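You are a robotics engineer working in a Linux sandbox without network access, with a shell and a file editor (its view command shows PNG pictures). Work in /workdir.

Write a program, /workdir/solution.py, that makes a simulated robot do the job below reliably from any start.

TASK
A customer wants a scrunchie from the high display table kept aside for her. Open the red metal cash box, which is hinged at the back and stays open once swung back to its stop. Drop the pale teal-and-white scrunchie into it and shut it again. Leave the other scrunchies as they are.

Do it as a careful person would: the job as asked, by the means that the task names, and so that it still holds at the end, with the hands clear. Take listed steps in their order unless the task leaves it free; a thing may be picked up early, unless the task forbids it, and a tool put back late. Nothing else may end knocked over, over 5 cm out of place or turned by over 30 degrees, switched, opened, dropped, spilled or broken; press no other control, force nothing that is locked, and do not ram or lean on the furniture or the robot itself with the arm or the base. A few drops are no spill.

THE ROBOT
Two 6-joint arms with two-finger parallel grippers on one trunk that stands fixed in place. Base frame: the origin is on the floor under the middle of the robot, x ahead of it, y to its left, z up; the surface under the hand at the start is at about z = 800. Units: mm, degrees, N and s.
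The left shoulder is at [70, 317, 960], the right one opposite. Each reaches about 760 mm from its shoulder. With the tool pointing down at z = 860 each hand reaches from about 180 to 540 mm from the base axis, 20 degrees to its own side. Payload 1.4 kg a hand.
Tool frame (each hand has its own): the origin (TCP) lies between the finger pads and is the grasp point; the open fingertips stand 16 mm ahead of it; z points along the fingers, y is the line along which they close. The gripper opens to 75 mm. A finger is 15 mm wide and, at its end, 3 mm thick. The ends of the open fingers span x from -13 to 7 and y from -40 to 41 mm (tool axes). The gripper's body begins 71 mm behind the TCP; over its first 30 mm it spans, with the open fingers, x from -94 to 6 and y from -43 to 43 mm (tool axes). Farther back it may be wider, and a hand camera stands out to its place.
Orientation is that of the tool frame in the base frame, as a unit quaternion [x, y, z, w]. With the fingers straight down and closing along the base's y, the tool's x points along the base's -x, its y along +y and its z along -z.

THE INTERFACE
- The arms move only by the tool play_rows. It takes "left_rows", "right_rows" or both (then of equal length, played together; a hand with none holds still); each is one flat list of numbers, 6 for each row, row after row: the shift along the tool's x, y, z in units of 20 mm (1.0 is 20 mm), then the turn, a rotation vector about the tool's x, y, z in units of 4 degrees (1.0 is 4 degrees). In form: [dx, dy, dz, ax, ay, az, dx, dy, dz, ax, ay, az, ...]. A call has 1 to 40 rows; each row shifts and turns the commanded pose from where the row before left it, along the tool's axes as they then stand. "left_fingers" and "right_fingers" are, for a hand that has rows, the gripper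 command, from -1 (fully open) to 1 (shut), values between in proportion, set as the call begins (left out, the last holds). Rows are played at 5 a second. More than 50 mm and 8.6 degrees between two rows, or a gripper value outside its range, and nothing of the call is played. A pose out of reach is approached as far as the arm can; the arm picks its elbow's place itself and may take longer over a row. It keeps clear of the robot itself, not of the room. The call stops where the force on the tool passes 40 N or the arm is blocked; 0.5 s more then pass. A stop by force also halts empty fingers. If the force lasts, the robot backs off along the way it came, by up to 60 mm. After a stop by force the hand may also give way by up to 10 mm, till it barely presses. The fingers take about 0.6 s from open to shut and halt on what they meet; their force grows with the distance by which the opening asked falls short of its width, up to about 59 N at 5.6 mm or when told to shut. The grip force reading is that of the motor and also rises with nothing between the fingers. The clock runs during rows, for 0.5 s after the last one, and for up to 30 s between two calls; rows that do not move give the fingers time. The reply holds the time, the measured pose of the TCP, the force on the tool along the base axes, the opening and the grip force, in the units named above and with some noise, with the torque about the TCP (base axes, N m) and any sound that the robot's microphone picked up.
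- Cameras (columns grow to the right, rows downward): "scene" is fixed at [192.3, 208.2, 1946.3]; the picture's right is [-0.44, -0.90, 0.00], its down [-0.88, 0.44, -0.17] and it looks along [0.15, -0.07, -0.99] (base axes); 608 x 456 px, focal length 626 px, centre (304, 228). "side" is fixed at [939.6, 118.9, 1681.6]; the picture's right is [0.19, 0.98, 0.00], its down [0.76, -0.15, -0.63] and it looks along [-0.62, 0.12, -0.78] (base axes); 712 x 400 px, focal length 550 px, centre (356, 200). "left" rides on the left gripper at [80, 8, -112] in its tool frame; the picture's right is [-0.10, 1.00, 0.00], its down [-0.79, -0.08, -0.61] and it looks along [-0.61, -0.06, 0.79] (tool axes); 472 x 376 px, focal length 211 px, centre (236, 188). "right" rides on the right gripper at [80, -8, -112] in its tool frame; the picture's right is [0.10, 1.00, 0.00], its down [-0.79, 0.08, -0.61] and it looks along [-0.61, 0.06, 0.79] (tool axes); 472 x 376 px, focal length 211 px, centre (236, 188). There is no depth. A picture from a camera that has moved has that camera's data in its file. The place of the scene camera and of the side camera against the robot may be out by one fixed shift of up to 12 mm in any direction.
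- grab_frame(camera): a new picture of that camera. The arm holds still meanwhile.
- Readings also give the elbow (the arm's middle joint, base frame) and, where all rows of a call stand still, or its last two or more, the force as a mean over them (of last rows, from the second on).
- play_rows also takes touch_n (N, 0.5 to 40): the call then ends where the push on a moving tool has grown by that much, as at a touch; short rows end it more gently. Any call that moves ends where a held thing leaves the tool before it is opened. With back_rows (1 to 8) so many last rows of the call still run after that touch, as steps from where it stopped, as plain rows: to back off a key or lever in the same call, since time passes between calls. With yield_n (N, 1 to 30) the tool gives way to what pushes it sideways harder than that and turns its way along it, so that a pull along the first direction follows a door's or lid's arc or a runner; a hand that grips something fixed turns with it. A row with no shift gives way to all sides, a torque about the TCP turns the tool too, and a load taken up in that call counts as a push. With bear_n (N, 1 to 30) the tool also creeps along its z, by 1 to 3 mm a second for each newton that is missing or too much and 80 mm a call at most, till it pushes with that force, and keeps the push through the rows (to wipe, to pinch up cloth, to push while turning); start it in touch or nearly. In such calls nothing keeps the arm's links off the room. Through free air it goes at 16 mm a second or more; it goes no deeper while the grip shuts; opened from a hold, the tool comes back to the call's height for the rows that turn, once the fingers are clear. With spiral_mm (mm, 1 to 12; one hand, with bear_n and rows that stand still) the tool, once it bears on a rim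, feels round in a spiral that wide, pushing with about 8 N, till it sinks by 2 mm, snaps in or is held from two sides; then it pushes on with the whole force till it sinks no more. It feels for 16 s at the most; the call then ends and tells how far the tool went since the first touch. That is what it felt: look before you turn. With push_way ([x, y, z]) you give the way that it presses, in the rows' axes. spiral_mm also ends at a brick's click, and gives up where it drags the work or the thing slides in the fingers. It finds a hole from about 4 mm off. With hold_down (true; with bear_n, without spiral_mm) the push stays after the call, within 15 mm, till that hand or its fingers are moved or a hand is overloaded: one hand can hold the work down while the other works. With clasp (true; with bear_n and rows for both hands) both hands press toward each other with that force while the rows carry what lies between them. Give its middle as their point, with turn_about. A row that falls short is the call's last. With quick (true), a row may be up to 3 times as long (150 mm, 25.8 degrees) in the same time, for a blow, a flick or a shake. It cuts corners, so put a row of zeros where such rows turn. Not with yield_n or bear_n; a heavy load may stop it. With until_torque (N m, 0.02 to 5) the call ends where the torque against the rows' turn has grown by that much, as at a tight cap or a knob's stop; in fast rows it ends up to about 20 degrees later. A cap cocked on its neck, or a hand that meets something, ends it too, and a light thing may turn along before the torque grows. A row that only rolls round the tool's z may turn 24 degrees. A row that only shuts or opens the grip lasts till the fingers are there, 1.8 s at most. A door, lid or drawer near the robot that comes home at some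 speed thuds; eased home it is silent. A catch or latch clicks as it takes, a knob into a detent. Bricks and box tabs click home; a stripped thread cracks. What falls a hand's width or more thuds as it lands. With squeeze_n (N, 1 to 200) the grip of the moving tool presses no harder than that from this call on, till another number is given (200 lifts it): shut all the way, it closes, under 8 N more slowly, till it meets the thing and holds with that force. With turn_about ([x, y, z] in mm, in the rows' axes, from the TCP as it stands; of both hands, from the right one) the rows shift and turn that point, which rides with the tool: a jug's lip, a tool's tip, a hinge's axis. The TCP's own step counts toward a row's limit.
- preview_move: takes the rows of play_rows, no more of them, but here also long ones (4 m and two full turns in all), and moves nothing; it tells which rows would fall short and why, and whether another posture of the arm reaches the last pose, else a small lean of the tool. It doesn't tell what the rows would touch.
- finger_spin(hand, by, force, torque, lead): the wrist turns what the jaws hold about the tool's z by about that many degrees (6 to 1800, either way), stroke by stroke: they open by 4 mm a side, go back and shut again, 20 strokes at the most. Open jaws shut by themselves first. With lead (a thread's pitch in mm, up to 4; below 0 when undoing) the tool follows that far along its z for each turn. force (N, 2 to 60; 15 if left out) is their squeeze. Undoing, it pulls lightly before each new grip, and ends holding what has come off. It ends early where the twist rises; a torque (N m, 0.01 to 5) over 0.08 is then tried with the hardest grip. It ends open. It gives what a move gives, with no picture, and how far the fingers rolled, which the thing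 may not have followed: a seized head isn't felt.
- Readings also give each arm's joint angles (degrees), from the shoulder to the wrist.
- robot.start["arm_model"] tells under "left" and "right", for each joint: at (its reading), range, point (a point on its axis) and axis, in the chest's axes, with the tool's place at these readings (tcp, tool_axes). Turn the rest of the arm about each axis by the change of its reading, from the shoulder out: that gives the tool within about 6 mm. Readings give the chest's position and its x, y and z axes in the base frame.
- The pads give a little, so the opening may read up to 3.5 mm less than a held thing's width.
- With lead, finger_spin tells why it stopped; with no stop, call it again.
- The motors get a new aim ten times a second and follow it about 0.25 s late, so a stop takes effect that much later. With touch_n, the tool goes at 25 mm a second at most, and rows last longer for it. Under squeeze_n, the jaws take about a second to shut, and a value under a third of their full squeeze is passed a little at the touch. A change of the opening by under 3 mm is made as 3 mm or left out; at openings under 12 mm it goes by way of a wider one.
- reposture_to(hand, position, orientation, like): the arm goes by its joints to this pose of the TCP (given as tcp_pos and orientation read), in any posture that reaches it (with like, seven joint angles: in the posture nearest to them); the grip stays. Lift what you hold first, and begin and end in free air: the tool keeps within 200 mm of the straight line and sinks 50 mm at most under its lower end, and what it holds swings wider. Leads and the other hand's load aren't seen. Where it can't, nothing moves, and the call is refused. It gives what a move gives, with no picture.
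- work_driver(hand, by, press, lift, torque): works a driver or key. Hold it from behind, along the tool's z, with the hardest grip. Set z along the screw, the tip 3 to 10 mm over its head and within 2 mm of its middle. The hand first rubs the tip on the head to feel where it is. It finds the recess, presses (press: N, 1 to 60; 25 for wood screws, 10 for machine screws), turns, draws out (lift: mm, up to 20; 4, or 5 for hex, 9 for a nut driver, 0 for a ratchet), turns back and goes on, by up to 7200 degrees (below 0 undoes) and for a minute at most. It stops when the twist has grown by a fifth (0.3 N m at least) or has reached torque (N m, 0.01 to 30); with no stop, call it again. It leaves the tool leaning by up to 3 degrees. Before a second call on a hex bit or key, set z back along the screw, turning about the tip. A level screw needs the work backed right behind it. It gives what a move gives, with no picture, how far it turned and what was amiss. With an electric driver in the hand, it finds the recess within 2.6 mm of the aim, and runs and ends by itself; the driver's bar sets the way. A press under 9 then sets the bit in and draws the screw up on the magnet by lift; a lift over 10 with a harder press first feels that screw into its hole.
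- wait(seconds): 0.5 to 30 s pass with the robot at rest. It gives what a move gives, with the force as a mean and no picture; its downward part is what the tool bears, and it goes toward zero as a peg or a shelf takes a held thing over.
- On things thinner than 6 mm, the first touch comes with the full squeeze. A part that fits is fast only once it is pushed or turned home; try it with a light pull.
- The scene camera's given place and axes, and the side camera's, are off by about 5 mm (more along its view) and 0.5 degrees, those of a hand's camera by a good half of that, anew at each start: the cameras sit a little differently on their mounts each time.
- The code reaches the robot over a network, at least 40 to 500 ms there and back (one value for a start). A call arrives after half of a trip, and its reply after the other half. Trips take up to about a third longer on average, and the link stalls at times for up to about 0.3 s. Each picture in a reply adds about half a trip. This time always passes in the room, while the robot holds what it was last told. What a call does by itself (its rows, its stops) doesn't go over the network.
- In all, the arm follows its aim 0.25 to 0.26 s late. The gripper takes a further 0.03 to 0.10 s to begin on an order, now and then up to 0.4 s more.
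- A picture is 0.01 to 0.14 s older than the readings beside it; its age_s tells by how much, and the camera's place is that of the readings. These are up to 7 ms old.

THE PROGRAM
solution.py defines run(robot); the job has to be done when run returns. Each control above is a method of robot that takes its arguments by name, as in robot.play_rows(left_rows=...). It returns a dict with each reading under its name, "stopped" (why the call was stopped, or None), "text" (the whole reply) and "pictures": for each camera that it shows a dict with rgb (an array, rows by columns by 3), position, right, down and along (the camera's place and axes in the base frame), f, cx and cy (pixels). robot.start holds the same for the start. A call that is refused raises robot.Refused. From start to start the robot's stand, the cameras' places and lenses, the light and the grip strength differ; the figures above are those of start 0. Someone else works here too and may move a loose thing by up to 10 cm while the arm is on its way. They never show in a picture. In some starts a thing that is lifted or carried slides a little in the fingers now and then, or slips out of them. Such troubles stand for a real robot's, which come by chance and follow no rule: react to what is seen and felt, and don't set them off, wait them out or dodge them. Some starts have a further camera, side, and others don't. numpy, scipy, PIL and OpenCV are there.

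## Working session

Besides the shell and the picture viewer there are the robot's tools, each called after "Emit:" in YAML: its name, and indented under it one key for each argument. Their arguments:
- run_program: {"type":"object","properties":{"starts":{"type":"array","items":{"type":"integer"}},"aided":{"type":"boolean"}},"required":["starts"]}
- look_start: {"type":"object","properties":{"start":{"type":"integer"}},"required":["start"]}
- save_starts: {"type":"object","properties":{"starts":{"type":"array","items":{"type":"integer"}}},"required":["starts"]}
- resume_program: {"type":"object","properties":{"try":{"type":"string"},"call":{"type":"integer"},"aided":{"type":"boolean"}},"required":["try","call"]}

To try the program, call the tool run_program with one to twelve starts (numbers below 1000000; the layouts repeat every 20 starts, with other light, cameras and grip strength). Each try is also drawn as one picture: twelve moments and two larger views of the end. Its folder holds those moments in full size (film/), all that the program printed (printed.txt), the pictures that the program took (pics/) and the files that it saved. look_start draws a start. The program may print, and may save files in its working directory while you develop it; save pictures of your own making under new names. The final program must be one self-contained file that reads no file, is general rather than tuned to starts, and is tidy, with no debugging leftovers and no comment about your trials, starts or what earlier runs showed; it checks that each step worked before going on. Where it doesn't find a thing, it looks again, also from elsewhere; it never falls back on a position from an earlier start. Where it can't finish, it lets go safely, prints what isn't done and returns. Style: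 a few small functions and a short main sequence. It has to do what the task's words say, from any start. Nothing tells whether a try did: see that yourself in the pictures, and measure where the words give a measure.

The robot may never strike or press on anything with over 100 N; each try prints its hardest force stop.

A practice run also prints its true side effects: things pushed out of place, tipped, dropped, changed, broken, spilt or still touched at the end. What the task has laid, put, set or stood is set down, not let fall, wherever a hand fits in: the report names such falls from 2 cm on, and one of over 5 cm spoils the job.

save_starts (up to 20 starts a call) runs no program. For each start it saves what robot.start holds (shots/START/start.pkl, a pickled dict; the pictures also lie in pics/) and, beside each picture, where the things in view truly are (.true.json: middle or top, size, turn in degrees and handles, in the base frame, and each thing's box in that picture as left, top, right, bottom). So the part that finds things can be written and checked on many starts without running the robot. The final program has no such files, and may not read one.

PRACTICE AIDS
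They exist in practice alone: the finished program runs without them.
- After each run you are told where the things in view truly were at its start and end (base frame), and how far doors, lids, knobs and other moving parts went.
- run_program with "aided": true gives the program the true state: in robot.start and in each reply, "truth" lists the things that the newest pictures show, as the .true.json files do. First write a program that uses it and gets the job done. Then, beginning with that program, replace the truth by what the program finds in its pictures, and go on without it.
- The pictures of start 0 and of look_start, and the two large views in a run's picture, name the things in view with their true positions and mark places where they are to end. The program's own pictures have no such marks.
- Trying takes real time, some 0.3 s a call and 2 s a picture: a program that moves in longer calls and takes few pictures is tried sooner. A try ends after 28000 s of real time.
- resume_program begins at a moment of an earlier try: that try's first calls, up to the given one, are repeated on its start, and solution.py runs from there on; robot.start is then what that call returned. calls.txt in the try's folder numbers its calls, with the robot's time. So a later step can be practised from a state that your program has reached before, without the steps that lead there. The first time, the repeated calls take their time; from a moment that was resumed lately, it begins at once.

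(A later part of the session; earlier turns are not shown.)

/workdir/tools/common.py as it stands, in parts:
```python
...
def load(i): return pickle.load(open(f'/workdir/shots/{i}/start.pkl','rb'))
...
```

```bash
cd /workdir; cat src/b_move.py
```

```text
# ---------------------------------------------------------------- moving

class Unfinished(Exception):
    """A step that could not be done."""


class Arm:
    STIFFNESS = (80, 80, 80, 80, 10, 10, 10)  # of each joint, in N m per radian

    def __init__(self, side, start):
        self.side, self.model, self.chest = side, start["arm_model"][side], pose(start["chest position"])
        self.note(start)
        self.aim = self.home = self.read
        self.mount = inv(self.read) @ camera_pose(start["pictures"][side])

    def note(self, reply):
        self.read = pose(reply[self.side + "_tcp_pos"])
        self.read[:3, :3] = Rotation.from_quat(reply[self.side + "_orientation"]).as_matrix()
        self.width, self.force = reply[self.side + "_width"], np.array(reply[self.side + "_ft_force"])
        self.angles = np.array(reply[self.side + "_joint angles"])

    def strain(self, force, torque=(0, 0, 0)):
        """What to put before the command so that the soft joints exert this force and torque."""
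        chain, strain = self.chest, np.eye(4)
        for point, axis, turn, stiffness in zip(self.model["point"], self.model["axis"],
                                                self.angles - self.model["at"], self.STIFFNESS):
            at, along = apply(chain, point), chain[:3, :3] @ axis
            load = along @ (np.cross(self.read[:3, 3] - at, force) / 1000 + torque)
            strain = strain @ turn_about(at, along * np.degrees(load / stiffness))
            chain = chain @ turn_about(point, np.multiply(axis, turn))
        return strain


def rows_between(start, goal, count):
    """Rows for a straight line with an even turn."""
    step, turn = (goal - start)[:3, 3] / count, turn_of(inv(start) @ goal) / count
    return [np.append(step @ (start @ pose(turn=turn * k))[:3, :3] / 20, turn / 4)
            for k in range(count)]


def shifted(matrix, shift):
    return pose(shift) @ matrix


def jaws(opening):
    return 1 - opening / 37.5


class Rig:
    """The robot together with the belief about it and its surroundings."""

    def __init__(self, robot):
        self.robot, self.belief, self.clicked = robot, Belief(), False
        self.left, self.right = Arm("left", robot.start), Arm("right", robot.start)
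        self.fixed = [name for name in ("scene", "side") if name in robot.start["pictures"]]

    def where(self, arm):
        return self.belief.true(arm.side, arm.read)

    def view(self, camera):
        """A new picture; a hand's camera is first checked against the fingers that it sees."""
        arm = {"left": self.left, "right": self.right}.get(camera)
        picture = self.robot.grab_frame(camera=camera)["pictures"][camera]
        view = View(camera, picture, arm, None if arm is self.left else self.left)
        if arm and arm.width > 40:
            belief, share = view.fit(self.belief, view.gripper[:4], darkness, [], reaches=(10, 6, 3, 3))
            if share > 0.45:
                self.belief = belief
        if arm:
            self.belief.loosen(camera + " wrist", (0.8, 0.8, 0.8, 0.3, 0.3, 0.3))
        return view

    def play(self, paths, step=30, turn=6, still=0, **options):
        """Takes each arm through its list of poses (as read); tells whether all rows were played."""
        rows = {arm: [] for arm in paths}
        for goals in zip(*paths.values()):
            count = 1 + int(max(max(norm((goal - arm.aim)[:3, 3]) / step,
                                    norm(turn_of(inv(arm.aim) @ goal)) / turn)
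                                for arm, goal in zip(paths, goals)))
            for arm, goal in zip(paths, goals):
                rows[arm] += rows_between(arm.aim, goal, count)
                arm.aim = goal
        flat = {arm.side + "_rows": np.ravel(rows[arm]).tolist() + [0.0] * 6 * still for arm in paths}
        for first in range(0, len(next(iter(flat.values()))), 240):
            self.reply = self.robot.play_rows(
                **{name: numbers[first:first + 240] for name, numbers in flat.items()}, **options)
            for arm in (self.left, self.right):
                arm.note(self.reply)
            self.clicked |= "click" in self.reply["text"]
            if self.reply["stopped"] or "out of reach" in self.reply["text"]:
                for arm in paths:
                    arm.aim = arm.read
                return False
        return True

    def move(self, arm, *goals, **options):
        return self.play({arm: [self.belief.read(arm.side, goal) for goal in goals]}, **options)

    def grip(self, arm, opening, **options):
        options[arm.side + "_fingers"] = jaws(opening)
        self.play({arm: [arm.aim]}, still=5, **options)

    def relax(self, *arms):
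        self.play({arm: [arm.read] for arm in arms}, step=8)

    def steepest(self, arm, path, pitches):
        """The first of the pitches at which the arm reaches all the poses of `path(pitch)`."""
        for pitch in pitches:
            goals = [arm.aim] + [self.belief.read(arm.side, goal) for goal in path(pitch)]
            rows = [rows_between(a, b, 1) for a, b in zip(goals, goals[1:])]
            reply = self.robot.preview_move(**{arm.side + "_rows": np.ravel(rows).tolist()})
            if "fall short" not in reply["text"]:
                break
        return pitch
```

```bash
cd /workdir; cat src/c_job.py
```

```text
# ---------------------------------------------------------------- finding things

def match_box(view, guesses, reach):
    """Fits the box to a view, starting from the guesses whose shadows suit it best."""
    found = [(*view.search(guess, BOX_PARTS, redness, reach), guess) for guess in guesses]
    fits = [(score, *view.fit(guess, BOX_PARTS, redness, ["box", "lid"], shift))
            for score, shift, guess in sorted(found, key=lambda entry: -entry[0])[:2]]
    score, fitted, share = max(fits, key=lambda fit: fit[0] + fit[2])
    NOTE("box", view, fitted, BOX_PARTS, redness, score, [round(f[0] + f[2], 2) for f in fits], share)
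    return fitted if score > 0.3 and share > 0.35 else None


def box_guesses(belief, loose, lids=(None,), turns=(0,)):
    for turn in turns:
        for lid in lids:
            guess = belief.copy()
            guess["box"] += (0, 0, 0, turn)
            guess.loosen("box", loose)
            if lid is not None:
                guess.reset("lid", lid, 1)
            yield guess


def survey_box(rig):
    """Searches the fixed cameras' views for the box, open or shut; tells whether it was found."""
    found = None
    for view in map(rig.view, rig.fixed):
        if found:
            found = match_box(view, [found], 40) or found
        else:
            guesses = box_guesses(rig.belief, (200, 200, 0, 20), (0, LID_STOP), range(-40, 41, 10))
            found = match_box(view, guesses, 300)
    rig.belief = found or rig.belief
    return bool(found)


def sight_box(rig, arm, loose=(15, 15, 0, 3), lids=(None,)):
    """Checks the box's place with a hand's camera; tells whether it was near where it was believed."""
    view = rig.view(arm.side)
    found = match_box(view, box_guesses(rig.belief, loose, lids), 40)
    rig.belief = found or rig.belief
    return bool(found)


def find_box(rig):
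    """Brings the left hand over the box and finds out how it stands; tells whether it is open."""
    for side in (0, 0, 80, -40):
        rig.move(rig.left, in_box(rig.belief, (-80, side, 190), 0, 72), still=1, left_fingers=-1)
        if sight_box(rig, rig.left, (3, 3, 0, 1), (0, LID_STOP)):
            return rig.belief["lid"][0] > 50
        rig.move(rig.left, ASIDE)
        survey_box(rig)
    raise Unfinished("the cash box was not found")


def match_scrunchie(view, belief, reach):
    score, shift = view.search(belief, SCRUNCHIE_PARTS, tealness, reach)
    size = view.focal / norm(belief["scrunchie"] - view.camera(belief)[:3, 3])
    fitted, share = view.fit(belief, SCRUNCHIE_PARTS, paleness, ["scrunchie", "ruffle"], shift,
                             [3 + 6 * size, 3 + 4 * size, 2 + 4 * size], max(1, 2 * size))
    NOTE("scrunchie", view, fitted, SCRUNCHIE_PARTS, paleness, score, shift, share)
    return fitted if score > 0.12 and share > 0.35 else None


def survey_scrunchie(rig):
    """Searches the fixed cameras' views for the teal scrunchie; tells whether it was found."""
    found = None
    for view in map(rig.view, rig.fixed):
        guess = rig.belief.copy()
        guess.reset("scrunchie", guess["scrunchie"], (300, 300, 150))
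        found = match_scrunchie(view, found or guess, 60 if found else 400) or found
    rig.belief = found or rig.belief
    return bool(found)


def sight_scrunchie(rig, loose, reach):
    view, guess = rig.view("left"), rig.belief.copy()
    guess.loosen("scrunchie", loose)
    found = match_scrunchie(view, guess, reach)
    rig.belief = found or rig.belief
    return bool(found)


# ---------------------------------------------------------------- opening

PIVOT = (-2, 0, 16)
TIP = (3, 0, 16)
STEM = 48
ASIDE = hand_pose((210, 470, 1050), 10, 75)
ACROSS = [hand_pose((220, -280, 1000), 20, 75), hand_pose((160, -140, 1000), 40, 52)]


def in_box(belief, place, heading, pitch, roll=0, point=TIP):
    return belief.box() @ hand_pose(place, heading, pitch, roll, point)


def at_lip(belief, angle, pitch=46, out=0):
    """The hand's pose with the fingertips beside the lid's lip, or `out` mm short of it."""
    return belief.lid(angle) @ hand_pose((-85 - out, 0, 56), 0, pitch - angle, point=PIVOT)


def line_up(rig, goal, sight, far, near, tolerance):
    """Runs the left hand up to `goal(near)` till it arrives true, for its joints stick and sag.

    Gives the shift that makes a command come true, or None if the target is lost from sight.
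    """
    lead = np.zeros(3)
    for _ in range(7):
        run_up = [shifted(goal(out), lead) for out in (far, near)]
        if not (rig.move(rig.left, *run_up, step=7, still=2) and sight()):
            return None
        error = (goal(near) - rig.where(rig.left))[:3, 3]
        SAY('servo', error @ rig.belief.box()[:3, :3], lead)
        if np.all(abs(error @ rig.belief.box()[:3, :3]) < tolerance):
            break
        lead += 0.65 * error
    return (rig.belief.true("left", rig.left.aim) - rig.where(rig.left))[:3, 3]


def pinch_lip(rig):
    """Takes the lip by its ends, which fit narrowly between the open fingers."""
    def goal(out):
        return at_lip(rig.belief, 0, out=out)

    def sight():
        return sight_box(rig, rig.left, (1, 1, 0, 0.2), (0,))

    for _ in range(4):
        rig.move(rig.left, goal(45), still=1, left_fingers=-1)
        found = sight_box(rig, rig.left, (6, 6, 0, 1.5), (0,))
        lead = line_up(rig, goal, sight, 28, 9, (5, 1.1, 2.5)) if found else None
        if lead is None:
            break
        rig.move(rig.left, shifted(goal(-3), lead), step=4, still=1)
        SHOW(rig, 'pushed')
        calm = rig.left.aim
        for push in (2, 4, 6):
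            rig.play({rig.left: [rig.left.strain(rig.belief.box()[:3, 0] * push) @ calm]}, step=4, still=1)
            SHOW(rig, 'pushed')
        rig.grip(rig.left, 0, squeeze_n=200)
        rig.play({rig.left: [calm]})
        SAY('pinch', rig.left.width, apply(inv(rig.belief.box()) @ rig.where(rig.left), PIVOT))
        if holds_lip(rig):
            return True
        rig.grip(rig.left, 75)
    return False


def holds_lip(rig):
    return 65 < rig.left.width < 72.5


def stem_path(belief):
    """The right hand's way to the foot of the box's front, close to the trunk and clear of the displays."""
    return ACROSS + [in_box(belief, (x, y, z), *angles) for x, y, z, *angles in (
        (-205, -160, 140, 32, 45, 0), (-135, -118, 85, 30, 38, 0), (-96, -90, 28, 35, 26, 14))]


def stem_box(rig):
    """Sets the right hand's fingertips against the foot of the box's front."""
    right = rig.right
    rig.move(right, *stem_path(rig.belief)[:-1], still=1, right_fingers=1)
    sight_box(rig, right, (0, 0, 0, 0))
    rig.move(right, stem_path(rig.belief)[-1], step=12, still=1)
    SHOW(rig, 'stem0'); rig.view('left'); rig.view('right')
    rig.move(right, in_box(rig.belief, (-92, -STEM - 10, 12), 36, 20, 26), step=6, still=1)
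    SHOW(rig, 'stem1'); rig.view('left'); rig.view('right')
    rig.move(right, in_box(rig.belief, (-82, -STEM, 2), 36, 19, 28), step=4, still=2)
    SHOW(rig, 'stem2'); rig.view('left'); rig.view('right')


def free_catch(rig):
    """Lifts the lip against the right hand, which holds the box down by friction: the catch outweighs the box."""
    left, right, axes = rig.left, rig.right, rig.belief.box()[:3, :3]
    stem_box(rig)
    start, calm = left.read, {arm: arm.aim for arm in (left, right)}
    for lift in range(6, 31, 3):
        pull = lift - 3
        twist = axes @ (-0.4 * pull, 0, -pull) * STEM / 1000
        done = rig.play({left: [left.strain(axes @ (-pull, 0, lift), twist) @ calm[left]],
                  right: [right.strain(axes @ (0.7 * pull, 0, -0.85 * pull - 3)) @ calm[right]]}, step=15, turn=4, still=1)
        SHOW(rig, f'pull {lift}')
        if not done or not holds_lip(rig) or (left.read - start)[2, 3] > 14:
            break
    rig.play({left: [shifted(calm[left], (0, 0, 45))], right: [right.read]}, step=12)
    SHOW(rig, f'pull end')
    rig.move(right, *stem_path(rig.belief)[::-1], step=20)
    return holds_lip(rig)


def follow_lid(rig):
    """Updates the box and its lid from the hand on the lip; tells whether the lid alone is lifted."""
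    belief = rig.belief
    lip = apply(rig.where(rig.left), PIVOT)
    angle = np.degrees(np.arcsin(np.clip((lip[2] - apply(belief.box(), HINGE)[2]) / 169.5, -1, 1)))
    belief["box"] += np.append((lip - apply(belief.lid(angle), (-87, 0, 54)))[:2], (0, 0))
    belief.reset("lid", angle, 2)
    foot = rig.view("left").shade(belief, Belief.box, [(-78, y, 14) for y in range(-60, 61, 10)], redness)
    SAY('foot', foot)
    return foot > 0.5 and sight_box(rig, rig.left, (8, 8, 0, 4))


def slide_box(rig, spot):
    """Slides the box by its lip back to its spot, where the lid swings clear of its neighbours."""
    for _ in range(4):
        off = inv(rig.belief.box()) @ spot
        rear = apply(off, HINGE) - HINGE
        SHOW(rig, f'slide {off[:2, 3]} {rear[:2]}')
        if abs(off[0, 3]) < 12 and abs(off[1, 3]) < 6 and abs(rear[1]) < 5:
            break
        goal = spot @ inv(rig.belief.box()) @ rig.belief.true("left", rig.left.aim)
        rig.move(rig.left, goal, step=5, turn=2, still=1)
        follow_lid(rig)


def swing_open(rig):
    """Takes the lip along its arc. The hand tilts along as far as it can, or it rolls off the lip."""
    steep, last = (rig.steepest(rig.left, lambda pitch: [at_lip(rig.belief, angle + 2, pitch + 2)],
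                                range(82, 45, -6)) for angle in (85, LID_STOP))
    angles = np.linspace(rig.belief["lid"][0] + 4, LID_STOP, 20)
    pitches = np.interp(angles, (10, 45, 85, LID_STOP), (50, 78, steep, last))
    rig.move(rig.left, *[at_lip(rig.belief, a, p) for a, p in zip(angles, pitches)],
             step=10, still=2, squeeze_n=30)
    SHOW(rig, f'swing {steep} {last}')


def let_go(rig):
    rig.relax(rig.left)
    rig.grip(rig.left, 75)
    rig.move(rig.left, shifted(rig.where(rig.left), rig.belief.box()[:3, :3] @ (-50, 0, 15)), step=12)


def open_box(rig):
    if find_box(rig):
        return True
    spot = rig.belief.box() @ pose((0, 2, 0))
    freed = pinch_lip(rig) and free_catch(rig)
    if freed and follow_lid(rig):
        slide_box(rig, spot)
        swing_open(rig)
    elif freed:
        rig.move(rig.left, at_lip(rig.belief, 0), step=5)
    let_go(rig)
    return find_box(rig)


# ---------------------------------------------------------------- the scrunchie

def at_scrunchie(belief, centre, pitch, out=0):
    """The hand's pose astride the ring's right wall, or `out` mm short of it."""
    frame = pose(centre, (0, 0, belief["box"][3]))
    slope = np.radians(min(90, pitch + 10))
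    place = (-out * np.cos(slope), -29, -11 + out * np.sin(slope))
    return frame @ hand_pose(place, 0, pitch, point=(2, 0, 15))


def holds_scrunchie(rig):
    return 4 < rig.left.width < 40


def pick_scrunchie(rig):
    left = rig.left

    def goal(out):
        return at_scrunchie(rig.belief, rig.belief["scrunchie"], pitch, out)

    def looks(pitch):
        above = at_scrunchie(rig.belief, rig.belief["scrunchie"], pitch, 80)
        return [shifted(above, rig.belief.box()[:3, :3] @ (-20, side, 0)) for side in (80, 0)]

    pitch = rig.steepest(left, lambda pitch: looks(pitch) + [at_scrunchie(rig.belief, rig.belief["scrunchie"], pitch, 55)],
                         range(78, 45, -5))
    SAY('pitch', pitch)
    rig.belief.reset("ruffle", 2, 4)
    for k, loose, reach in ((0, (60, 60, 30), 150), (1, (1, 1, 0), 40)):
        rig.move(left, looks(pitch)[k], still=1, left_fingers=jaws(54))
        if not sight_scrunchie(rig, loose, reach):
            return None
    lead = line_up(rig, goal, lambda: sight_scrunchie(rig, (1, 1, 0), 30), 60, 35, (3, 3, 5))
    if lead is None:
        return None
    rig.move(left, shifted(goal(0), lead), step=6, still=2)
    SAY('down', apply(inv(rig.belief.scrunchie()) @ rig.where(left), TIP) @ rig.belief.box()[:3, :3], left.force); rig.view('left')
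    rig.grip(left, 0, squeeze_n=20)
    SAY('grip', left.width); rig.view('left')
    rig.move(left, shifted(goal(60), lead), step=10)
    SAY('lift', left.width); rig.view('left')
    return pitch if holds_scrunchie(rig) else None


def lay_scrunchie(rig, pitch):
    left, spot = rig.left, apply(rig.belief.box(), (0, 10, 22))
    if rig.move(left, in_box(rig.belief, (20, 130, 235), 0, pitch), at_scrunchie(rig.belief, spot, pitch, 120), step=20, still=1):
        sight_box(rig, left, (5, 5, 0, 1))
        spot = apply(rig.belief.box(), (0, 10, 22))
        rig.move(left, at_scrunchie(rig.belief, spot, pitch, 30), step=15, still=1)
        lead = (rig.belief.true("left", left.aim) - rig.where(left))[:3, 3]
        rig.move(left, shifted(at_scrunchie(rig.belief, spot, pitch), lead), step=6, still=2)
        SHOW(rig, 'laid')
        rig.grip(left, 54)
        rig.move(left, at_scrunchie(rig.belief, spot, pitch, 60), step=10)
        rig.belief.reset("scrunchie", spot, (20, 20, 5))
        rig.move(left, at_scrunchie(rig.belief, spot, pitch, 120), still=1)


def scrunchie_in_box(rig):
    if not sight_scrunchie(rig, (20, 20, 0), 80):
        return False
    place = apply(inv(rig.belief.box()), rig.belief["scrunchie"])
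    SAY('in box', place)
    return bool(np.all(abs(place) < (50, 90, 40)))


def stow_scrunchie(rig):
    rig.move(rig.left, ASIDE)
    survey_scrunchie(rig)
    pitch = pick_scrunchie(rig)
    if pitch is None:
        return False
    lay_scrunchie(rig, pitch)
    return scrunchie_in_box(rig)


# ---------------------------------------------------------------- shutting

CAGE = 62


def at_edge(belief, angle, pitch, depth, upper, gap=0):
    """The pose with the lid's front edge between the fingers, `depth` mm up the upper or lower pad."""
    edge, pad = ((-80, 55, 78), CAGE / 2 - gap) if upper else ((-83, 55, 53), -CAGE / 2)
    return belief.lid(angle) @ hand_pose(edge, 0, pitch - angle, 90, (3, pad, 16 - depth))


def lower_lid(rig):
    """Tips the lid forward with the upper finger and lets it down on the lower one."""
    left = rig.left
    top = rig.steepest(left, lambda pitch: [at_edge(rig.belief, LID_STOP, pitch, depth, True, 10)
                                            for depth in (-25, 25)], (70, 64, 59, 55, 50, 45))
    SAY('top', top)
    rig.move(left, in_box(rig.belief, (20, 55, 260), 0, top, 45),
             at_edge(rig.belief, LID_STOP, top, -25, True, 10), still=1, left_fingers=jaws(CAGE))
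    sight_box(rig, left, (5, 5, 0, 1), (LID_STOP,))
    rig.move(left, at_edge(rig.belief, LID_STOP, top, 25, True, 10), step=8, still=1)
    SHOW(rig, 'caged')
    rig.move(left, *[at_edge(rig.belief, a, np.interp(a, (80, LID_STOP), (66, top)), 25, True)
                     for a in range(LID_STOP, 74, -5)], step=6)
    SHOW(rig, 'tipped')
    rig.move(left, *[at_edge(rig.belief, a, np.interp(a, (10, 60), (44, 66)), np.interp(a, (10, 60), (17, 30)), False)
                     for a in range(60, 9, -5)], step=9, still=1)
    SHOW(rig, 'low')
    rig.move(left, at_edge(rig.belief, 3, 44, 15, False), step=5, still=1)
    SHOW(rig, 'down')
    for _ in range(2):
        if rig.move(left, at_edge(rig.belief, 1, 44, -22, False), step=4, left_fingers=-1):
            break
    SHOW(rig, 'out')
    rig.move(left, in_box(rig.belief, (-90, 40, 140), 0, 60, 70))


def press_lid(rig):
    left = rig.left
    rig.move(left, in_box(rig.belief, (-58, 0, 120), 0, 85), left_fingers=1)
    rig.move(left, in_box(rig.belief, (-58, 0, 84), 0, 85), step=8, still=1)
    for k in range(12):
        if rig.clicked or left.force[2] > 30:
            break
        rig.play({left: [shifted(left.aim, (0, 0, -6))]}, step=4)
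        SHOW(rig, f'press {k}')
    rig.move(left, in_box(rig.belief, (-58, 0, 130), 0, 85), step=15)


def shut_box(rig):
    rig.clicked = False
    if rig.belief["lid"][0] > 50:
        lower_lid(rig)
    if find_box(rig):
        return False
    if not rig.clicked:
        press_lid(rig)
    return not find_box(rig) and rig.clicked


def run(robot):
    rig = Rig(robot)
    rig.belief["box"], rig.belief["scrunchie"] = (400, 150, 0, 0), (400, 300, 930)
    survey_box(rig)
    survey_scrunchie(rig)
    rig.view("right")
    rig.move(rig.left, ASIDE)
    SAY('open', open_box(rig))
    if rig.belief["lid"][0] < 50: return
    SAY('stow', stow_scrunchie(rig))
    SAY('shut', shut_box(rig))
    SHOW(rig, 'end')
```

```bash
cd /workdir; cat src/z_dev.py src/x_exp.py; cat tools/coll.py tools/p10.py tools/p8.py
```

```text
# ---- development hooks
import pickle
np.set_printoptions(precision=1, suppress=True, linewidth=200)
LOG = []; OUT = []; FITS = []; TRUTH = {}
def SAY(*a): OUT.append(' '.join(f'{x:.1f}' if isinstance(x, float) else str(x) for x in a))
def NOTE(what, view, fitted, parts, colour, score, shift, share):
    im = cv2.resize(view.rgb, None, fx=2, fy=2, interpolation=cv2.INTER_CUBIC).clip(0, 255); im = (255 * (im / 255.) ** .7).astype(np.uint8)
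    for fr, p, n in view.outline(fitted, parts, view.gripper):
        if not len(p): continue
        at = view.pixels(fitted, fr, p); off = view.edges(colour, at, n, 3)
        for u, o in zip(at, off): cv2.circle(im, tuple(np.int32(((u + .5) * 2 - .5) * 8)), 10, (0, 255, 0) if abs(o) < 1.5 else (255, 255, 0) if np.isfinite(o) else (0, 128, 255), -1, cv2.LINE_AA, 3)
    k = len(FITS); FITS.append(k); cv2.imwrite(f'fit{k:03d}.jpg', im[..., ::-1])
    t = TRUTH.get('cash box'); e = ''
    if what == 'box':
        e = f"lid {fitted['lid'][0]:.1f}"
        if t: e += f"/{TRUTH.get('cash box lid', {}).get('now')} err {fitted['box'] - [*t['centre'][:2], 0, t['yaw'] + 90]}"
    else: e = str(fitted['ruffle']) + (f" err {fitted['scrunchie'] - TRUTH['c0'] * [1, 1, 0] - [40, 230.5, 971]}" if 'c0' in TRUTH else '')
    SAY(f'  fit{k} {what[:3]} {view.name} {score:.2f} {np.array(shift)} sh {share:.2f}', e)
def SHOW(rig, text):
    R = rig.belief.box()[:3, :3]; r = rig.reply; t = TRUTH.get('cash box'); o = ''
    for a in (rig.left, rig.right):
        if a is rig.left or text[:4] in ('stem', 'pull'):
            o += f" {a.side[0]} {apply(inv(rig.belief.box()) @ rig.where(a), TIP)} F{np.array(r.get(a.side + '_mean force', r[a.side + '_ft_force'])) @ R} w{a.width}"
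            if text[:4] in ('stem', 'pull'):
                z = (inv(rig.belief.box()) @ rig.where(a))[:3, 2]; o += f" M{np.round(np.array(r[a.side + '_moment']) @ R * 10).astype(int)} h{np.degrees(np.arctan2(z[1], z[0])):.0f}p{-np.degrees(np.arcsin(z[2])):.0f}"
    if t: o += f" box {(np.array(t['centre']) - TRUTH['c0']) @ R} {t['yaw'] + 79} {t['tilt']} lid {TRUTH.get('cash box lid', {}).get('now')}"
    SAY(text, o)
class Spy:
    def __init__(s, robot): s.r = robot; s.start = robot.start; s.Refused = robot.Refused; s.keep(robot.start)
    def keep(s, r):
        LOG.append(r)
        for t in r.get('truth', []):
            TRUTH[t['name']] = t
            if t['name'] == 'cash box': TRUTH.setdefault('c0', np.array(t['centre']))
        if r is not s.start:
            for x in r['text'].split('\n'):
                if not x.startswith(('time', 'left_', 'right_', 'chest', 'left joints', 'right joints', 'every row', 'stops so far')) and 'taken' not in r: SAY('  !', len(LOG) - 1, x.replace('out of reach, approached as far as the arm can', 'OOR')[:100])
    def __getattr__(s, name):
        def call(**kw):
            r = getattr(s.r, name)(**kw); s.keep(r); return r
        return call
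plain_run = run
def run(robot):
    try: plain_run(Spy(robot))
    finally:
        open('out.txt', 'w').write('\n'.join(OUT) + '\n'); pickle.dump(LOG, open('log.pkl', 'wb'))


def run(robot):
    rig = Rig(robot)
    rig.belief["box"], rig.belief["scrunchie"] = (400, 150, 0, 0), (400, 300, 930)
    survey_box(rig)
    rig.view("right")
    rig.move(rig.left, ASIDE)
    find_box(rig)
    if pinch_lip(rig) and free_catch(rig):
        follow_lid(rig)
        SHOW(rig, 'end')
from common import *
from kin import *
from scipy.spatial import cKDTree
np.set_printoptions(precision=0,suppress=True,linewidth=200)
st=load(0); Rb=Rot.from_euler('z',11,degrees=True).as_matrix()
K={h:Kin(st,h) for h in('left','right')}
def cap(a,b,r,n=None):
    a,b=np.array(a,float),np.array(b,float); n=n or max(2,int(np.linalg.norm(b-a)/max(r/2,5)))
    return np.c_[np.linspace(a,b,n),np.full(n,r)]
def handpts(w,h):
    P=[]
    for z,x0,x1,t in((14,-6,7,3),(0,-20,7,4),(-15,-34,7,7),(-36,-56,7,15),(-53,-74,7,23),(-68,-91,7,30)):
        for s in(1,-1):
            for y in (w/2+2,w/2+t-2): P.append(cap((x0+2,s*y,z),(x1-2,s*y,z),2))
    for y in(-35,-12,12,35): P.append(cap((-86,y,-79),(-2,y,-79),8))
    P+=[cap((-44,0,-110),(-44,0,-180),31),cap((-14,0,-122),(80,0,-122),6),np.array([[86,8 if h=='left' else -8,-120,16]])]
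    return np.vstack(P)
def arm(h,p,R,w,q0=None):
    k=K[h]; q,e=k.ik(p,R,q0)
    if e>1: return None,q
    _,_,P,A=k.fk(q,True); H=handpts(w,h); H[:,:3]=H[:,:3]@R.T+p
    J5=p+R@[-44,0,-190]; W=p+R@[-44,0,-240]
    W=P[3]+A[3]*((J5-P[3])@A[3]); E=P[2]+A[2]*((W-P[2])@A[2]); up=A[4]*np.sign(A[4]@np.cross(A[3],J5-W)*SG[h])
    return np.vstack([H,cap(J5,J5+up*70,33),cap(W-A[3]*15,W+A[3]*15,36),cap(W,E,35)]),q
SG={'left':1,'right':1}
for h in K:
    k=K[h]; p,R=np.array(st[h+'_tcp_pos']),tool(0,90,0); _,q=arm(h,p,R,75); _,_,P,A=k.fk(q,True); J5=p+R@[-44,0,-190]; W=P[3]+A[3]*((J5-P[3])@A[3])
    out=np.r_[(p-P[0])[:2],0]; up=A[4]*np.sign(A[4]@np.cross(A[3],J5-W)); SG[h]=np.sign(up@out)
def boxd(X,lo,hi): return np.linalg.norm(np.maximum(np.maximum(np.array(lo)-X[:,:3],X[:,:3]-hi),0),axis=1)-X[:,3]
def clear(X,c):
    Y=X.copy(); Y[:,:3]=(X[:,:3]-c)@Rb
    return dict(pole=boxd(Y,(-158,-224,0),(-146,-212,470)).min(),bag=boxd(Y,(-85,-323,175),(-44,-122,370)).min(),hb=boxd(Y,(-47,-313,0),(18,-127,160)).min(),
      plat=boxd(X,(-200,-425,795),(159,425,857)).min(),table=boxd(Y,(-160,-600,-40),(300,400,0)).min(),hat=boxd(Y,(-170,-330,440),(60,-130,560)).min())
def between(A,B): return (np.linalg.norm(A[:,None,:3]-B[None,:,:3],axis=2)-A[:,None,3]-B[None,:,3]).min()
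PLAT=880
if __name__=='__main__':
    res={}
    for c in((386,172,800),(457,243,800)):
        c=np.array(c,float); R=tool(11,52,0); LA,q=arm('left',c+Rb@[-83,0,57]-R@[-2,0,16],R,66); print(q,{k:round(v) for k,v in clear(LA,c).items()})
        for l in(-20,-45,-70,-95):
          for hd in(10,20,30,40):
            q=None
            for ph in(25,32,40,50):
              for roll in(-90,-45,0,45,90):
                R=tool(11+hd,ph,roll); A,q=arm('right',c+Rb@[-80,l,20]-R@[3,0,16],R,0,q)
                key=(l,hd,ph,roll)
                if A is None: res.setdefault(key,[]).append(dict(ik=-99)); q=None; continue
                d=clear(A,c); d['left']=between(A,LA); d['table']+=15
                Y=A.copy(); Y[:,:3]=(A[:,:3]-c)@Rb; d['lid']=boxd(Y,(-83,-125,50),(83,125,82)).min()+20
                res.setdefault(key,[]).append(d)
    sc=sorted(((min(min(d.values()) for d in v),k,v) for k,v in res.items()),key=lambda t:-t[0])
    for s,k,v in sc[:22]: print(round(s),k,{n:round(min(d[n] for d in v)) for n in v[0]})
from coll import *
from multiprocessing import Pool
from scipy.optimize import minimize
CS=[np.array(c,float) for c in((386,172,800),(457,243,800))]
R=tool(11,47,0); LAS=[arm('left',c+Rb@[-89,0,51]-R@[-2,0,16],R,69)[0] for c in CS]
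WT=dict(pole=.6,bag=.4,hb=.7,plat=1,table=1.2,left=1,box=1.2,lim=1.5)
def ev(x,l,z,hd,ph,roll,lay=(0,1)):
    out=[]
    for i in lay:
        c,LA=CS[i],LAS[i]
        R=tool(11+hd,ph,roll); p=c+Rb@[x,l,z]-R@[3,0,16]; A,q=arm('right',p,R,0,np.array([55,44,110,-40,96,11+roll*.9]))
        if A is None: return None
        far=(A[:,:3]-p)@R[:,2]<-30
        d=clear(A,c); d['table']=clear(A[far],c)['table']; d['left']=between(A,LA)
        Y=A.copy(); Y[:,:3]=(A[:,:3]-c)@Rb
        d['box']=boxd(Y[far],(-84,-125,0),(83,125,82)).min(); del d['hat']
        d['lim']=np.minimum(q-K['right'].rng[:,0],K['right'].rng[:,1]-q).min()
        out.append(d)
    return {n:round(min(d[n] for d in out),1) for n in out[0]}
sc=lambda d:min(v*WT[n] for n,v in d.items()) if d else -99
def job(k):
    l,x0=k
    r=minimize(lambda v:-sc(ev(-79,l,14,*v))+.05*v[0],x0,method='Nelder-Mead',options=dict(maxfev=110,initial_simplex=np.r_[[x0],x0+np.diag([6,4,12])]))
    return l,r.x.round(),{n:round(v) for n,v in (ev(-79,l,14,*r.x) or {}).items()}
if __name__=='__main__':
    keys=[(l,np.array(x0,float)) for l in(-10,-20,-30,-40) for x0 in((50,26,-90),(42,22,-70),(45,28,-105))]
    with Pool(2) as P:
        for r in P.map(job,keys): print(*r)
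from p7 import *
def path(W):
    W=np.array(W,float); m={}
    for a,b in zip(W,W[1:]):
        r=[ev(*(a+(b-a)*t)) for t in np.linspace(0,1,4)]
        print(b,{n:round(min(d[n] for d in r)) for n in r[0]} if all(r) else r)
    print()
if __name__=='__main__':
  path([(-205,-160,140,32,45,0),(-135,-110,80,31,34,14),(-100,-62,26,35,22,28),(-80,-42,6,35,17,31)])
  path([(-205,-160,140,32,45,0),(-135,-110,75,32,30,20),(-104,-70,28,35,21,28),(-80,-42,6,35,17,31)])
  path([(-205,-160,140,32,45,0),(-130,-110,75,34,30,20),(-100,-66,22,37,20,28),(-80,-42,6,36,17,31)])
```

View /workdir/start0/pics/000_side.png

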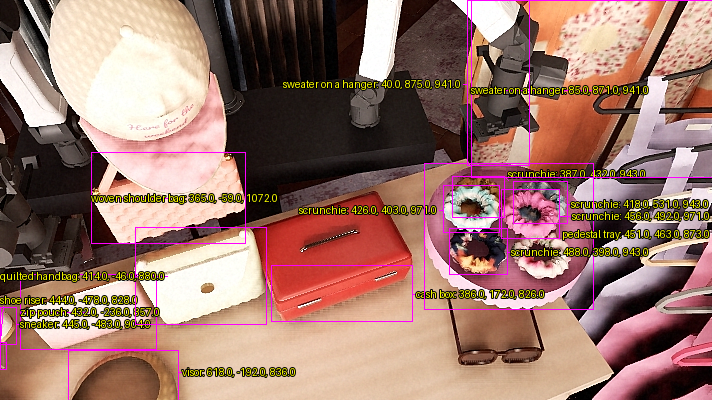

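View /workdir/start0/pics/000_scene.png

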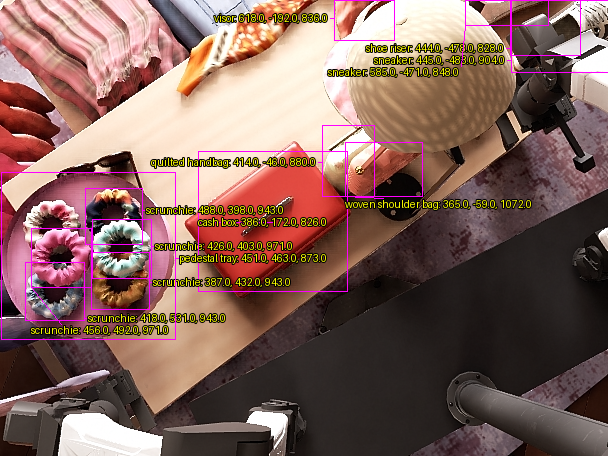

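```bash
cd /workdir; ls runs/026_start1 runs/026_start1/film; for r in 025_start1 025_start5 025_start6 026_start1 026_start6; do echo == $r; grep -E "pull|pinch|!" runs/$r/out.txt | cut -c1-230; done
```

```text
runs/026_start1:
calls.txt
film
film.png
fit000.jpg
fit001.jpg
fit002.jpg
fit003.jpg
fit004.jpg
fit005.jpg
log.pkl
out.txt
pics
printed.txt
solution.py

runs/026_start1/film:
00_0s.png
01_0s.png
02_6s.png
03_12s.png
04_19s.png
05_25s.png
06_32s.png
07_38s.png
08_44s.png
09_50s.png
10_57s.png
11_57s.png
== 025_start1
pinch 69.8 [-89.8  -1.7  53. ]
pull 6  l [-93.   -2.9  49.9] F[-0.3  0.5 -3.4] w69.8 M[2 2 3] h-1p53 r [-84.6 -67.1  -1. ] F[-8.2 -1.7  5. ] w0.0 M[0 0 0] h36p23 box [2.3 1.7 1. ] 0.0 0 lid 0.0
pull 9  l [-92.   -3.4  50.4] F[ 3.5  0.5 -4.7] w69.8 M[3 3 4] h-1p52 r [-83.2 -68.5  -1.2] F[-8.9 -1.9  5.7] w0.0 M[1 0 0] h36p22 box [3.3 1.5 1. ] 0.0 0 lid 0.1
pull 12  l [-89.5  -3.5  51.6] F[ 6.3 -1.2 -7.5] w69.8 M[4 3 6] h-2p52 r [-80.2 -70.4  -1.7] F[-11.   -2.3   6.5] w0.0 M[1 0 1] h35p22 box [6.4 2.  1. ] 0.0 1 lid 0.1
pull 15  l [-87.3  -4.7  53.6] F[  9.1   1.2 -10.4] w69.8 M[3 4 7] h-2p52 r [-77.3 -72.8  -2.2] F[-12.5  -1.6   9. ] w0.0 M[ 2 -1  1] h35p22 box [8.4 1.7 2. ] 0.0 1 lid 0.1
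pull 18  l [-83.9  -6.6  57.3] F[ 12.5  -0.9 -12.6] w69.8 M[3 3 9] h-2p51 r [-73.4 -75.4  -2.3] F[-14.1  -1.3  10.8] w0.0 M[ 2 -1  1] h34p22 box [11.2  0.2  4. ] 1.0 2 lid 0.2
pull 21  l [-82.9  -7.7  57.9] F[ 14.4   0.3 -14.4] w69.8 M[2 4 8] h-3p50 r [-71.5 -76.1  -2.7] F[-15.8  -1.2  12.4] w0.0 M[ 2 -1  1] h33p22 box [12.2  0.1  4. ] 1.0 3 lid 0.2
  ! 23 stopped in row 3 (left hand): the held thing left the tool; the commanded pose is now the measured o
pull 24  l [-106.6  -32.2   65.9] F[-0.7  0.5  0.7] w0.0 M[0 0 0] h-16p54 r [ -25.5 -121.6    1.6] F[0.4 0.6 0.3] w0.0 M[1 0 0] h20p19 box [38.6  0.8  1. ] 12.0 0 lid -0.0
pull end  l [-82.9  -2.4  94.2] F[ 0.4  0.5 -3. ] w0.0 M[ 0  0 -1] h-1p51 r [ -25.4 -121.9    1.6] F[-0.6 -0.   0. ] w0.0 M[1 0 0] h20p19 box [38.6  0.8  1. ] 12.0 0 lid -0.0
== 025_start5
pinch 69.7 [-87.9   0.2  52.4]
pull 6  l [-86.   -1.7  50.5] F[ 1.8  0.5 -3.9] w69.7 M[3 3 4] h0p51 r [-87.2 -56.8   8.6] F[-9.  -1.6  5.6] w0.0 M[1 0 1] h38p21 box [6.7 2.8 1. ] 1.0 0 lid 0.1
pull 9  l [-82.9  -2.6  52.6] F[ 5.8  0.5 -8. ] w69.5 M[2 2 6] h-0p51 r [-83.9 -59.4   8.2] F[-10.4  -1.7   7. ] w0.0 M[ 2 -1  1] h37p21 box [9.8 3.2 2. ] 1.0 1 lid 0.1
pull 12  l [-80.   -5.3  55.2] F[ 8.5  0.9 -9.3] w69.7 M[2 4 6] h-1p50 r [-80.5 -62.7   7.7] F[-12.1  -1.    8.2] w0.0 M[1 0 1] h36p20 box [12.5  1.6  3. ] 1.0 1 lid 0.1
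pull 15  l [-77.1  -7.7  58.3] F[ 10.7   1.6 -12. ] w69.7 M[1 2 7] h-1p49 r [-77.6 -65.1   7.4] F[-13.1  -1.7  10.1] w0.0 M[ 1 -1  1] h35p20 box [15.1 -0.9  5. ] 2.0 2 lid 0.2
  ! 21 heard: click
  ! 21 stopped in row 4 (left hand): the held thing left the tool; the commanded pose is now the measured o
pull 18  l [-92.5 -39.6  69.6] F[-0.1  0.1 -0.1] w0.0 M[0 0 0] h-15p51 r [-41.8 -98.4  12.8] F[ 0.   0.2 -0.3] w0.0 M[ 1 -1  0] h25p18 box [42.8 -5.3  1. ] 9.0 0 lid -0.0
pull end  l [-83.6  -4.1  94.8] F[-2.7  0.8 -2.1] w0.0 M[-1  1  0] h-0p51 r [-41.6 -99.3  12. ] F[-0.9  0.3  0. ] w0.0 M[ 1 -1  1] h25p18 box [42.8 -5.3  1. ] 9.0 0 lid -0.0
== 025_start6
pinch 69.6 [-87.7   1.2  54.1]
pull 6  l [-82.    1.8  51.4] F[ 5.   1.7 -4.1] w69.6 M[2 2 6] h1p50 r [-85.3 -63.2   3.2] F[-10.7  -2.2   6.2] w0.0 M[ 1 -1  0] h37p21 box [12.6  6.6  1. ] 2.0 0 lid 0.1
pull 9  l [-81.2   0.9  52.1] F[ 6.9  1.7 -5.4] w69.6 M[3 2 6] h1p50 r [-84.3 -64.3   2.7] F[-11.   -1.2   7.4] w0.0 M[0 0 1] h37p21 box [13.6  6.4  1. ] 2.0 0 lid 0.1
pull 12  l [-78.4  -2.7  55.5] F[ 9.1  0.9 -9.5] w69.8 M[3 3 7] h1p49 r [-80.2 -66.4   2.7] F[-12.1   0.6   7.9] w0.0 M[1 0 0] h36p21 box [15.3  5.   2. ] 3.0 1 lid 0.1
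  ! 20 stopped in row 4 (left hand): the held thing left the tool; the commanded pose is now the measured o
pull 15  l [-91.5 -30.6  65.7] F[0.  0.6 0.6] w0.0 M[0 0 0] h-12p51 r [-52.1 -92.2   5.7] F[-0.4  0.4 -0.7] w0.0 M[ 1 -1  1] h27p20 box [33.2  2.4  1. ] 11.0 0 lid -0.0
pull end  l [-82.4  -3.7  94.6] F[-1.3 -0.  -1.1] w0.0 M[-1  0  0] h-1p51 r [-52.1 -92.4   5.5] F[0.1 0.7 0.1] w0.0 M[1 0 1] h27p20 box [33.2  2.4  1. ] 11.0 0 lid -0.0
== 026_start1
pinch 69.8 [-81.4   0.7  54.6]
pull 6  l [-84.8  -0.1  51.8] F[ 2.5  0.7 -1.2] w69.8 M[1 1 1] h1p46 r [-86.3 -50.4   1.4] F[-8.3 -4.4  9.4] w0.0 M[-2 -5 -3] h36p20 box [8.5 2.6 1. ] -1.0 0 lid 0.0
pull 9  l [-85.1  -0.6  51.8] F[ 4.   0.4 -2.8] w69.8 M[0 0 2] h0p47 r [-85.3 -51.1   0.1] F[-9.2 -3.9  9.3] w0.0 M[-1 -6 -3] h36p20 box [8.5 2.6 1. ] -1.0 0 lid 0.1
pull 12  l [-85.1  -0.8  51.6] F[ 7.6  0.9 -5.4] w69.8 M[0 1 4] h0p47 r [-84.9 -51.7  -0.8] F[-12.5  -3.9  12.7] w0.0 M[-1 -6 -3] h36p20 box [8.5 2.6 1. ] -1.0 0 lid 0.1
pull 15  l [-85.3  -1.2  52.4] F[ 9.1  0.4 -5.5] w69.8 M[0 1 5] h0p47 r [-84.3 -51.9  -1.7] F[-12.7  -2.5  14.3] w0.0 M[-1 -5 -2] h36p20 box [9.5 2.5 1. ] -1.0 0 lid 0.1
  ! 32 stopped in row 3 (right hand): the arm was blocked (hand on something outside); the commanded pose i
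pull 18  l [-85.2   0.3  51.1] F[ 2.4 -2.  -3.6] w69.8 M[2 0 3] h1p47 r [-86.  -46.7   3.5] F[-3.3 -1.5  0.9] w0.0 M[ 1 -2 -1] h37p19 box [8.5 2.6 1. ] -1.0 0 lid -0.0
  ! 33 stopped in row 4 (left hand): the held thing left the tool; the commanded pose is now the measured o
pull end  l [-82.   -2.4 101.6] F[-0.4  0.1 -0.2] w0.0 M[0 0 0] h-1p46 r [-93.1 -40.7   3.2] F[-0.   0.4  0.5] w0.0 M[0 0 0] h38p19 box [1.  5.9 1. ] 1.0 0 lid -0.0
== 026_start6
pinch 69.6 [-86.    1.3  53.8]
pull 6  l [-85.1   5.   50.9] F[ 2.5  3.1 -1.3] w69.6 M[-2  0  3] h2p46 r [-89.6 -48.6   0.8] F[-9.1 -3.9 10.2] w0.0 M[-2 -5 -4] h37p19 box [8.  8.5 1. ] 3.0 0 lid -0.0
pull 9  l [-85.6   4.5  51. ] F[ 5.9 -0.1 -3.4] w69.6 M[0 1 5] h2p46 r [-88.9 -51.   -2. ] F[-11.   -2.   11.5] w0.0 M[-4 -6 -5] h36p20 box [8.  8.5 1. ] 3.0 0 lid 0.0
pull 12  l [-86.    3.8  50.8] F[ 8.7  1.6 -5.9] w69.6 M[-1  1  6] h2p46 r [-88.6 -52.5  -3.5] F[-12.8  -2.7  13.6] w0.0 M[-2 -6 -4] h36p20 box [8.  8.5 1. ] 3.0 0 lid 0.0
pull 15  l [-86.3   3.4  50.9] F[ 9.3  1.5 -8.5] w69.6 M[-1  0  7] h2p47 r [-88.5 -52.6  -4. ] F[-13.   -2.5  16.6] w0.0 M[-2 -6 -4] h36p20 box [8.  8.5 1. ] 3.0 0 lid 0.1
pull 18  l [-87.5   2.8  51.6] F[11.4  2.  -8.6] w69.8 M[-1  0  8] h1p47 r [-88.7 -53.7  -5.5] F[-16.9  -3.1  19.2] w0.0 M[ 0 -7 -4] h36p20 box [8.  8.5 1. ] 3.0 0 lid 0.1
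pull 21  l [-89.9   2.3  53. ] F[ 12.9   0.6 -16.2] w69.8 M[-1  0  8] h1p47 r [-88.7 -54.7  -6.6] F[-20.1  -5.4  21.4] w0.0 M[ 1 -8 -5] h36p21 box [6.2 9.9 2. ] 4.0 1 lid 0.1
  ! 36 stopped in row 3 (right hand): the force on the tool passed its limit at 40 N (the readings are from
pull 24  l [-97.2 -12.8  63.5] F[-1.   0.8  0.5] w0.0 M[0 0 1] h-5p48 r [-72.6 -55.5   2.7] F[ 1.5  0.5 -1.1] w0.0 M[1 0 0] h34p18 box [22.6  0.2  1. ] 13.0 0 lid -0.0
pull end  l [-87.8  -1.6  94.1] F[ 0.8  0.1 -2.4] w0.0 M[-1  0  0] h-1p47 r [-73.3 -57.    0.1] F[-0.4 -1.   0.1] w0.0 M[1 0 0] h34p19 box [22.6  0.2  1. ] 13.0 0 lid -0.0
```

```bash
cd /workdir; python3 - <<'E'
import pickle,json
L=pickle.load(open('runs/026_start6/log.pkl','rb'))
for t in L[0]['truth']:
    if 'cash' in t['name']: print(t)
print([k for k in L[-1].keys()])
print(L[35]['text'])
print(L[36]['text'])
E
for r in runs/01[3-9]* runs/02[0-4]*; do echo == $r; [ -f $r/out.txt ] && grep -E "^pull|click" $r/out.txt | sed -E 's/ r \[.*box/ box/' | cut -c1-150 | tail -4; done
```

```text
{'name': 'cash box', 'centre': [386.0, 172.0, 826.0], 'size': [250.0, 168.0, 53.0], 'yaw': -79.0, 'tilt': 0, 'foot_top_z': [800.0, 853.0]}
['stopped', 'text', 'time', 'left_tcp_pos', 'left_orientation', 'left_ft_force', 'left_moment', 'left_width', 'left_finger_force', 'left_joint angles', 'left_elbow', 'right_tcp_pos', 'right_orientation', 'right_ft_force', 'right_moment', 'right_width', 'right_finger_force', 'right_joint angles', 'right_elbow', "right joints allow a turn about the tool's z of", 'chest position', 'chest axes', 'stops so far', 'truth', 'pictures']
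time: 52.4
left_tcp_pos: [290.9, 153.8, 865.7]
left_orientation: [-0.071, 0.937, 0.046, 0.338]
left_ft_force: [12.5, 3.3, -16.2]
left_moment: [-0.14, 0.0, 0.84]
left_width: 69.8
left_finger_force: 57.5
left_joint angles: [45.7, -7.8, 0.0, 143.3, 20.4, 122.8, 47.1]
left_elbow: [48.8, 311.0, 1222.1]
right_tcp_pos: [317.1, 90.4, 808.1]
right_orientation: [-0.165, 0.827, 0.364, 0.396]
right_ft_force: [-18.5, -9.5, 21.4]
right_moment: [0.23, -0.8, -0.5]
right_width: 0.0
right_finger_force: 44.3
right_joint angles: [53.9, 34.7, 0.0, 137.0, -56.8, 90.0, 31.3]
right_elbow: [160.0, -162.8, 1177.0]
left joints allow a turn about the tool's z of: [130.0, -70.0]
right joints allow a turn about the tool's z of: [90.0, -90.0]
chest position: [-0.3, -0.1, 959.9]
chest axes: [[1.0, 0.0, 0.0003], [0.0, 1.0, 0.0001], [-0.0003, -0.0001, 1.0]]
time: 53.7
left_tcp_pos: [286.9, 138.6, 876.2]
left_orientation: [-0.048, 0.941, 0.021, 0.336]
left_ft_force: [-1.2, 0.6, 0.5]
left_moment: [0.0, 0.01, 0.07]
left_width: 0.0
left_finger_force: 42.3
left_joint angles: [47.3, -9.3, 0.0, 141.8, 21.7, 120.7, 45.9]
left_elbow: [44.0, 316.9, 1220.1]
right_tcp_pos: [332.6, 93.1, 816.4]
right_orientation: [-0.143, 0.819, 0.372, 0.412]
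right_ft_force: [1.4, 0.8, -1.1]
right_moment: [0.14, 0.01, 0.04]
right_width: 0.0
right_finger_force: 0.0
right_joint angles: [52.7, 35.2, 0.0, 135.7, -58.3, 90.6, 32.4]
right_elbow: [164.0, -163.0, 1176.0]
left joints allow a turn about the tool's z of: [180.0, -70.0]
right joints allow a turn about the tool's z of: [80.0, -120.0]
chest position: [-0.1, -0.0, 959.9]
chest axes: [[1.0, 0.0, 0.0], [0.0, 1.0, 0.0], [0.0, 0.0, 1.0]]
stops so far: 1, the hardest at 40 N
stopped in row 3 (right hand): the force on the tool passed its limit at 40 N (the readings are from after the stop); the commanded pose is now the measured one
== runs/013_start12
== runs/014_start12
== runs/015_start12
== runs/016_start12
== runs/017_start0
== runs/018_start12
pull 0 0.5  l [-91.6  -0.5  47.9] F[ 4.  -1.6 -5.2] w69.7 box [2.2 0.6 1. ] 0.0 0 lid 0.1
pull 1 0.8  l [-91.6  -0.6  48.8] F[ 9.  -3.4 -9.7] w69.7 box [2.4 1.6 1. ] 0.0 0 lid 0.1
pull 2 3.0  l [-92.    2.4  51.8] F[  9.5  -0.9 -13.5] w69.9 box [1.4 6.9 2. ] 2.0 1 lid 0.1
pull 3 17.6  l [-99.8   1.7  69.5] F[ 2.5  0.3 -3.7] w0.0 box [ 8.3 15.6  1. ] 4.0 0 lid -0.0
== runs/019_start0
== runs/020_start12
pull 6 4.2  l [-107.    21.4   66.2] F[ 15.6   2.  -18.6] w69.7 box [-13.   30.3  10. ] 7.0 4 lid 0.1
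pull 7 4.0  l [-109.5   25.2   70.3] F[ 15.2   3.3 -19.5] w69.7 box [-15.9  36.1  12. ] 8.0 5 lid 0.1
pull 8 21.5  l [-107.4   25.8   91.9] F[ 6.   7.1 -6.6] w69.9 box [-18.4  38.6  12. ] 8.0 5 lid 7.5
  ! 81 heard: click
== runs/021_start2
pull 3 2.8  l [-95.3   3.9  55.1] F[  8.6   0.2 -15.2] w69.7 box [-3.5  8.8  3. ] 1.0 2 lid 0.1
pull 4 2.6  l [-96.7   7.6  57.8] F[  9.3   1.9 -15.9] w69.7 box [-4.4 15.   4. ] 3.0 3 lid 0.1
pull 5 4.2  l [-96.3  10.2  62.1] F[ 11.9   1.9 -18. ] w69.7 box [-4.5 20.1  7. ] 4.0 4 lid 0.2
pull 6 18.7  l [-94.    8.5  81.2] F[ 5.4  5.5 -6.7] w69.7 box [-6.5 20.5  8. ] 5.0 5 lid 5.8
== runs/022_start3
== runs/023_start3
pull 0 0.5  l [-91.3  -0.4  47.6] F[ 0.9  0.3 -5. ] w69.6 box [ 1.  -0.2  1. ] 0.0 0 lid 0.0
pull 1 1.5  l [-92.2  -1.3  49.1] F[ 4.8 -1.5 -9.7] w69.6 box [0. 0. 1.] 0.0 0 lid 0.4
pull 2 10.0  l [-91.5  -2.1  59.3] F[ 4.7  0.9 -5.9] w69.7 box [0.2 1.  1. ] 1.0 0 lid 3.8
  ! 76 heard: click
== runs/024_start1
pull 6 4.3  l [-101.1   14.1   64.9] F[ 13.5   8.7 -20.8] w69.8 box [-8.2 31.6 10. ] 7.0 4 lid 0.1
pull 7 4.3  l [-101.7   16.    69.3] F[ 16.9   8.2 -21.7] w69.8 box [-9.4 36.9 13. ] 9.0 5 lid 0.1
pull 8 4.8  l [-101.8   17.6   74.3] F[ 17.6  10.5 -22.3] w69.8 box [-11.6  42.3  16. ] 11.0 7 lid 0.1
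pull 9 5.2  l [-102.4   18.9   79.7] F[ 18.4  12.7 -24. ] w69.8 box [-13.   46.6  19. ] 12.0 8 lid 0.1
== runs/024_start4
pull 6 3.9  l [-98.8  14.   65. ] F[ 15.6   7.5 -20.1] w69.4 box [-4.  31.4  5. ] 7.0 2 lid 0.1
pull 7 4.4  l [-98.9  15.4  69.5] F[ 18.    8.  -22.9] w69.4 box [-5.1 35.7  7. ] 8.0 3 lid 0.1
pull 8 4.0  l [-99.   16.2  73.6] F[ 20.6   9.6 -22.9] w69.4 box [-6.3 40.  10. ] 10.0 5 lid 0.1
pull 9 5.0  l [-99.   17.2  78.8] F[ 21.4  12.4 -23.4] w69.4 box [-7.5 44.3 14. ] 12.0 6 lid 0.1
== runs/024_start5
pull 8 1.4  l [-100.8   13.3   67.4] F[  5.6   4.8 -11.2] w69.7 box [-11.3  36.8  10. ] 13.0 5 lid 0.1
pull 9 2.3  l [-102.7   14.3   69.7] F[  7.5   5.2 -13.1] w69.7 box [-13.7  40.3  12. ] 14.0 6 lid 0.1
pull 10 4.2  l [-104.2   16.7   74.1] F[  9.6   7.1 -14.4] w69.7 box [-15.5  46.8  15. ] 16.0 7 lid 0.2
pull 11 16.7  l [-110.8   -3.1   90.7] F[ 0.1  3.  -0.2] w0.0 box [-16.4  46.9   7. ] 19.0 5 lid -0.0
== runs/024_start6
pull 3 3.5  l [-89.5   8.2  57.9] F[ 10.2  -0.1 -14.6] w69.8 box [ 3.7 17.6  3. ] 5.0 2 lid 0.1
pull 4 7.2  l [-90.6   8.6  65.3] F[ 11.3   1.7 -12.8] w69.8 box [ 3.3 20.8  1. ] 7.0 0 lid 4.5
pull 5 10.1  l [-88.    6.8  75.6] F[ 9.5  1.6 -8. ] w69.8 box [ 3.7 22.7  1. ] 9.0 0 lid 8.2
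  ! 32 heard: click
```

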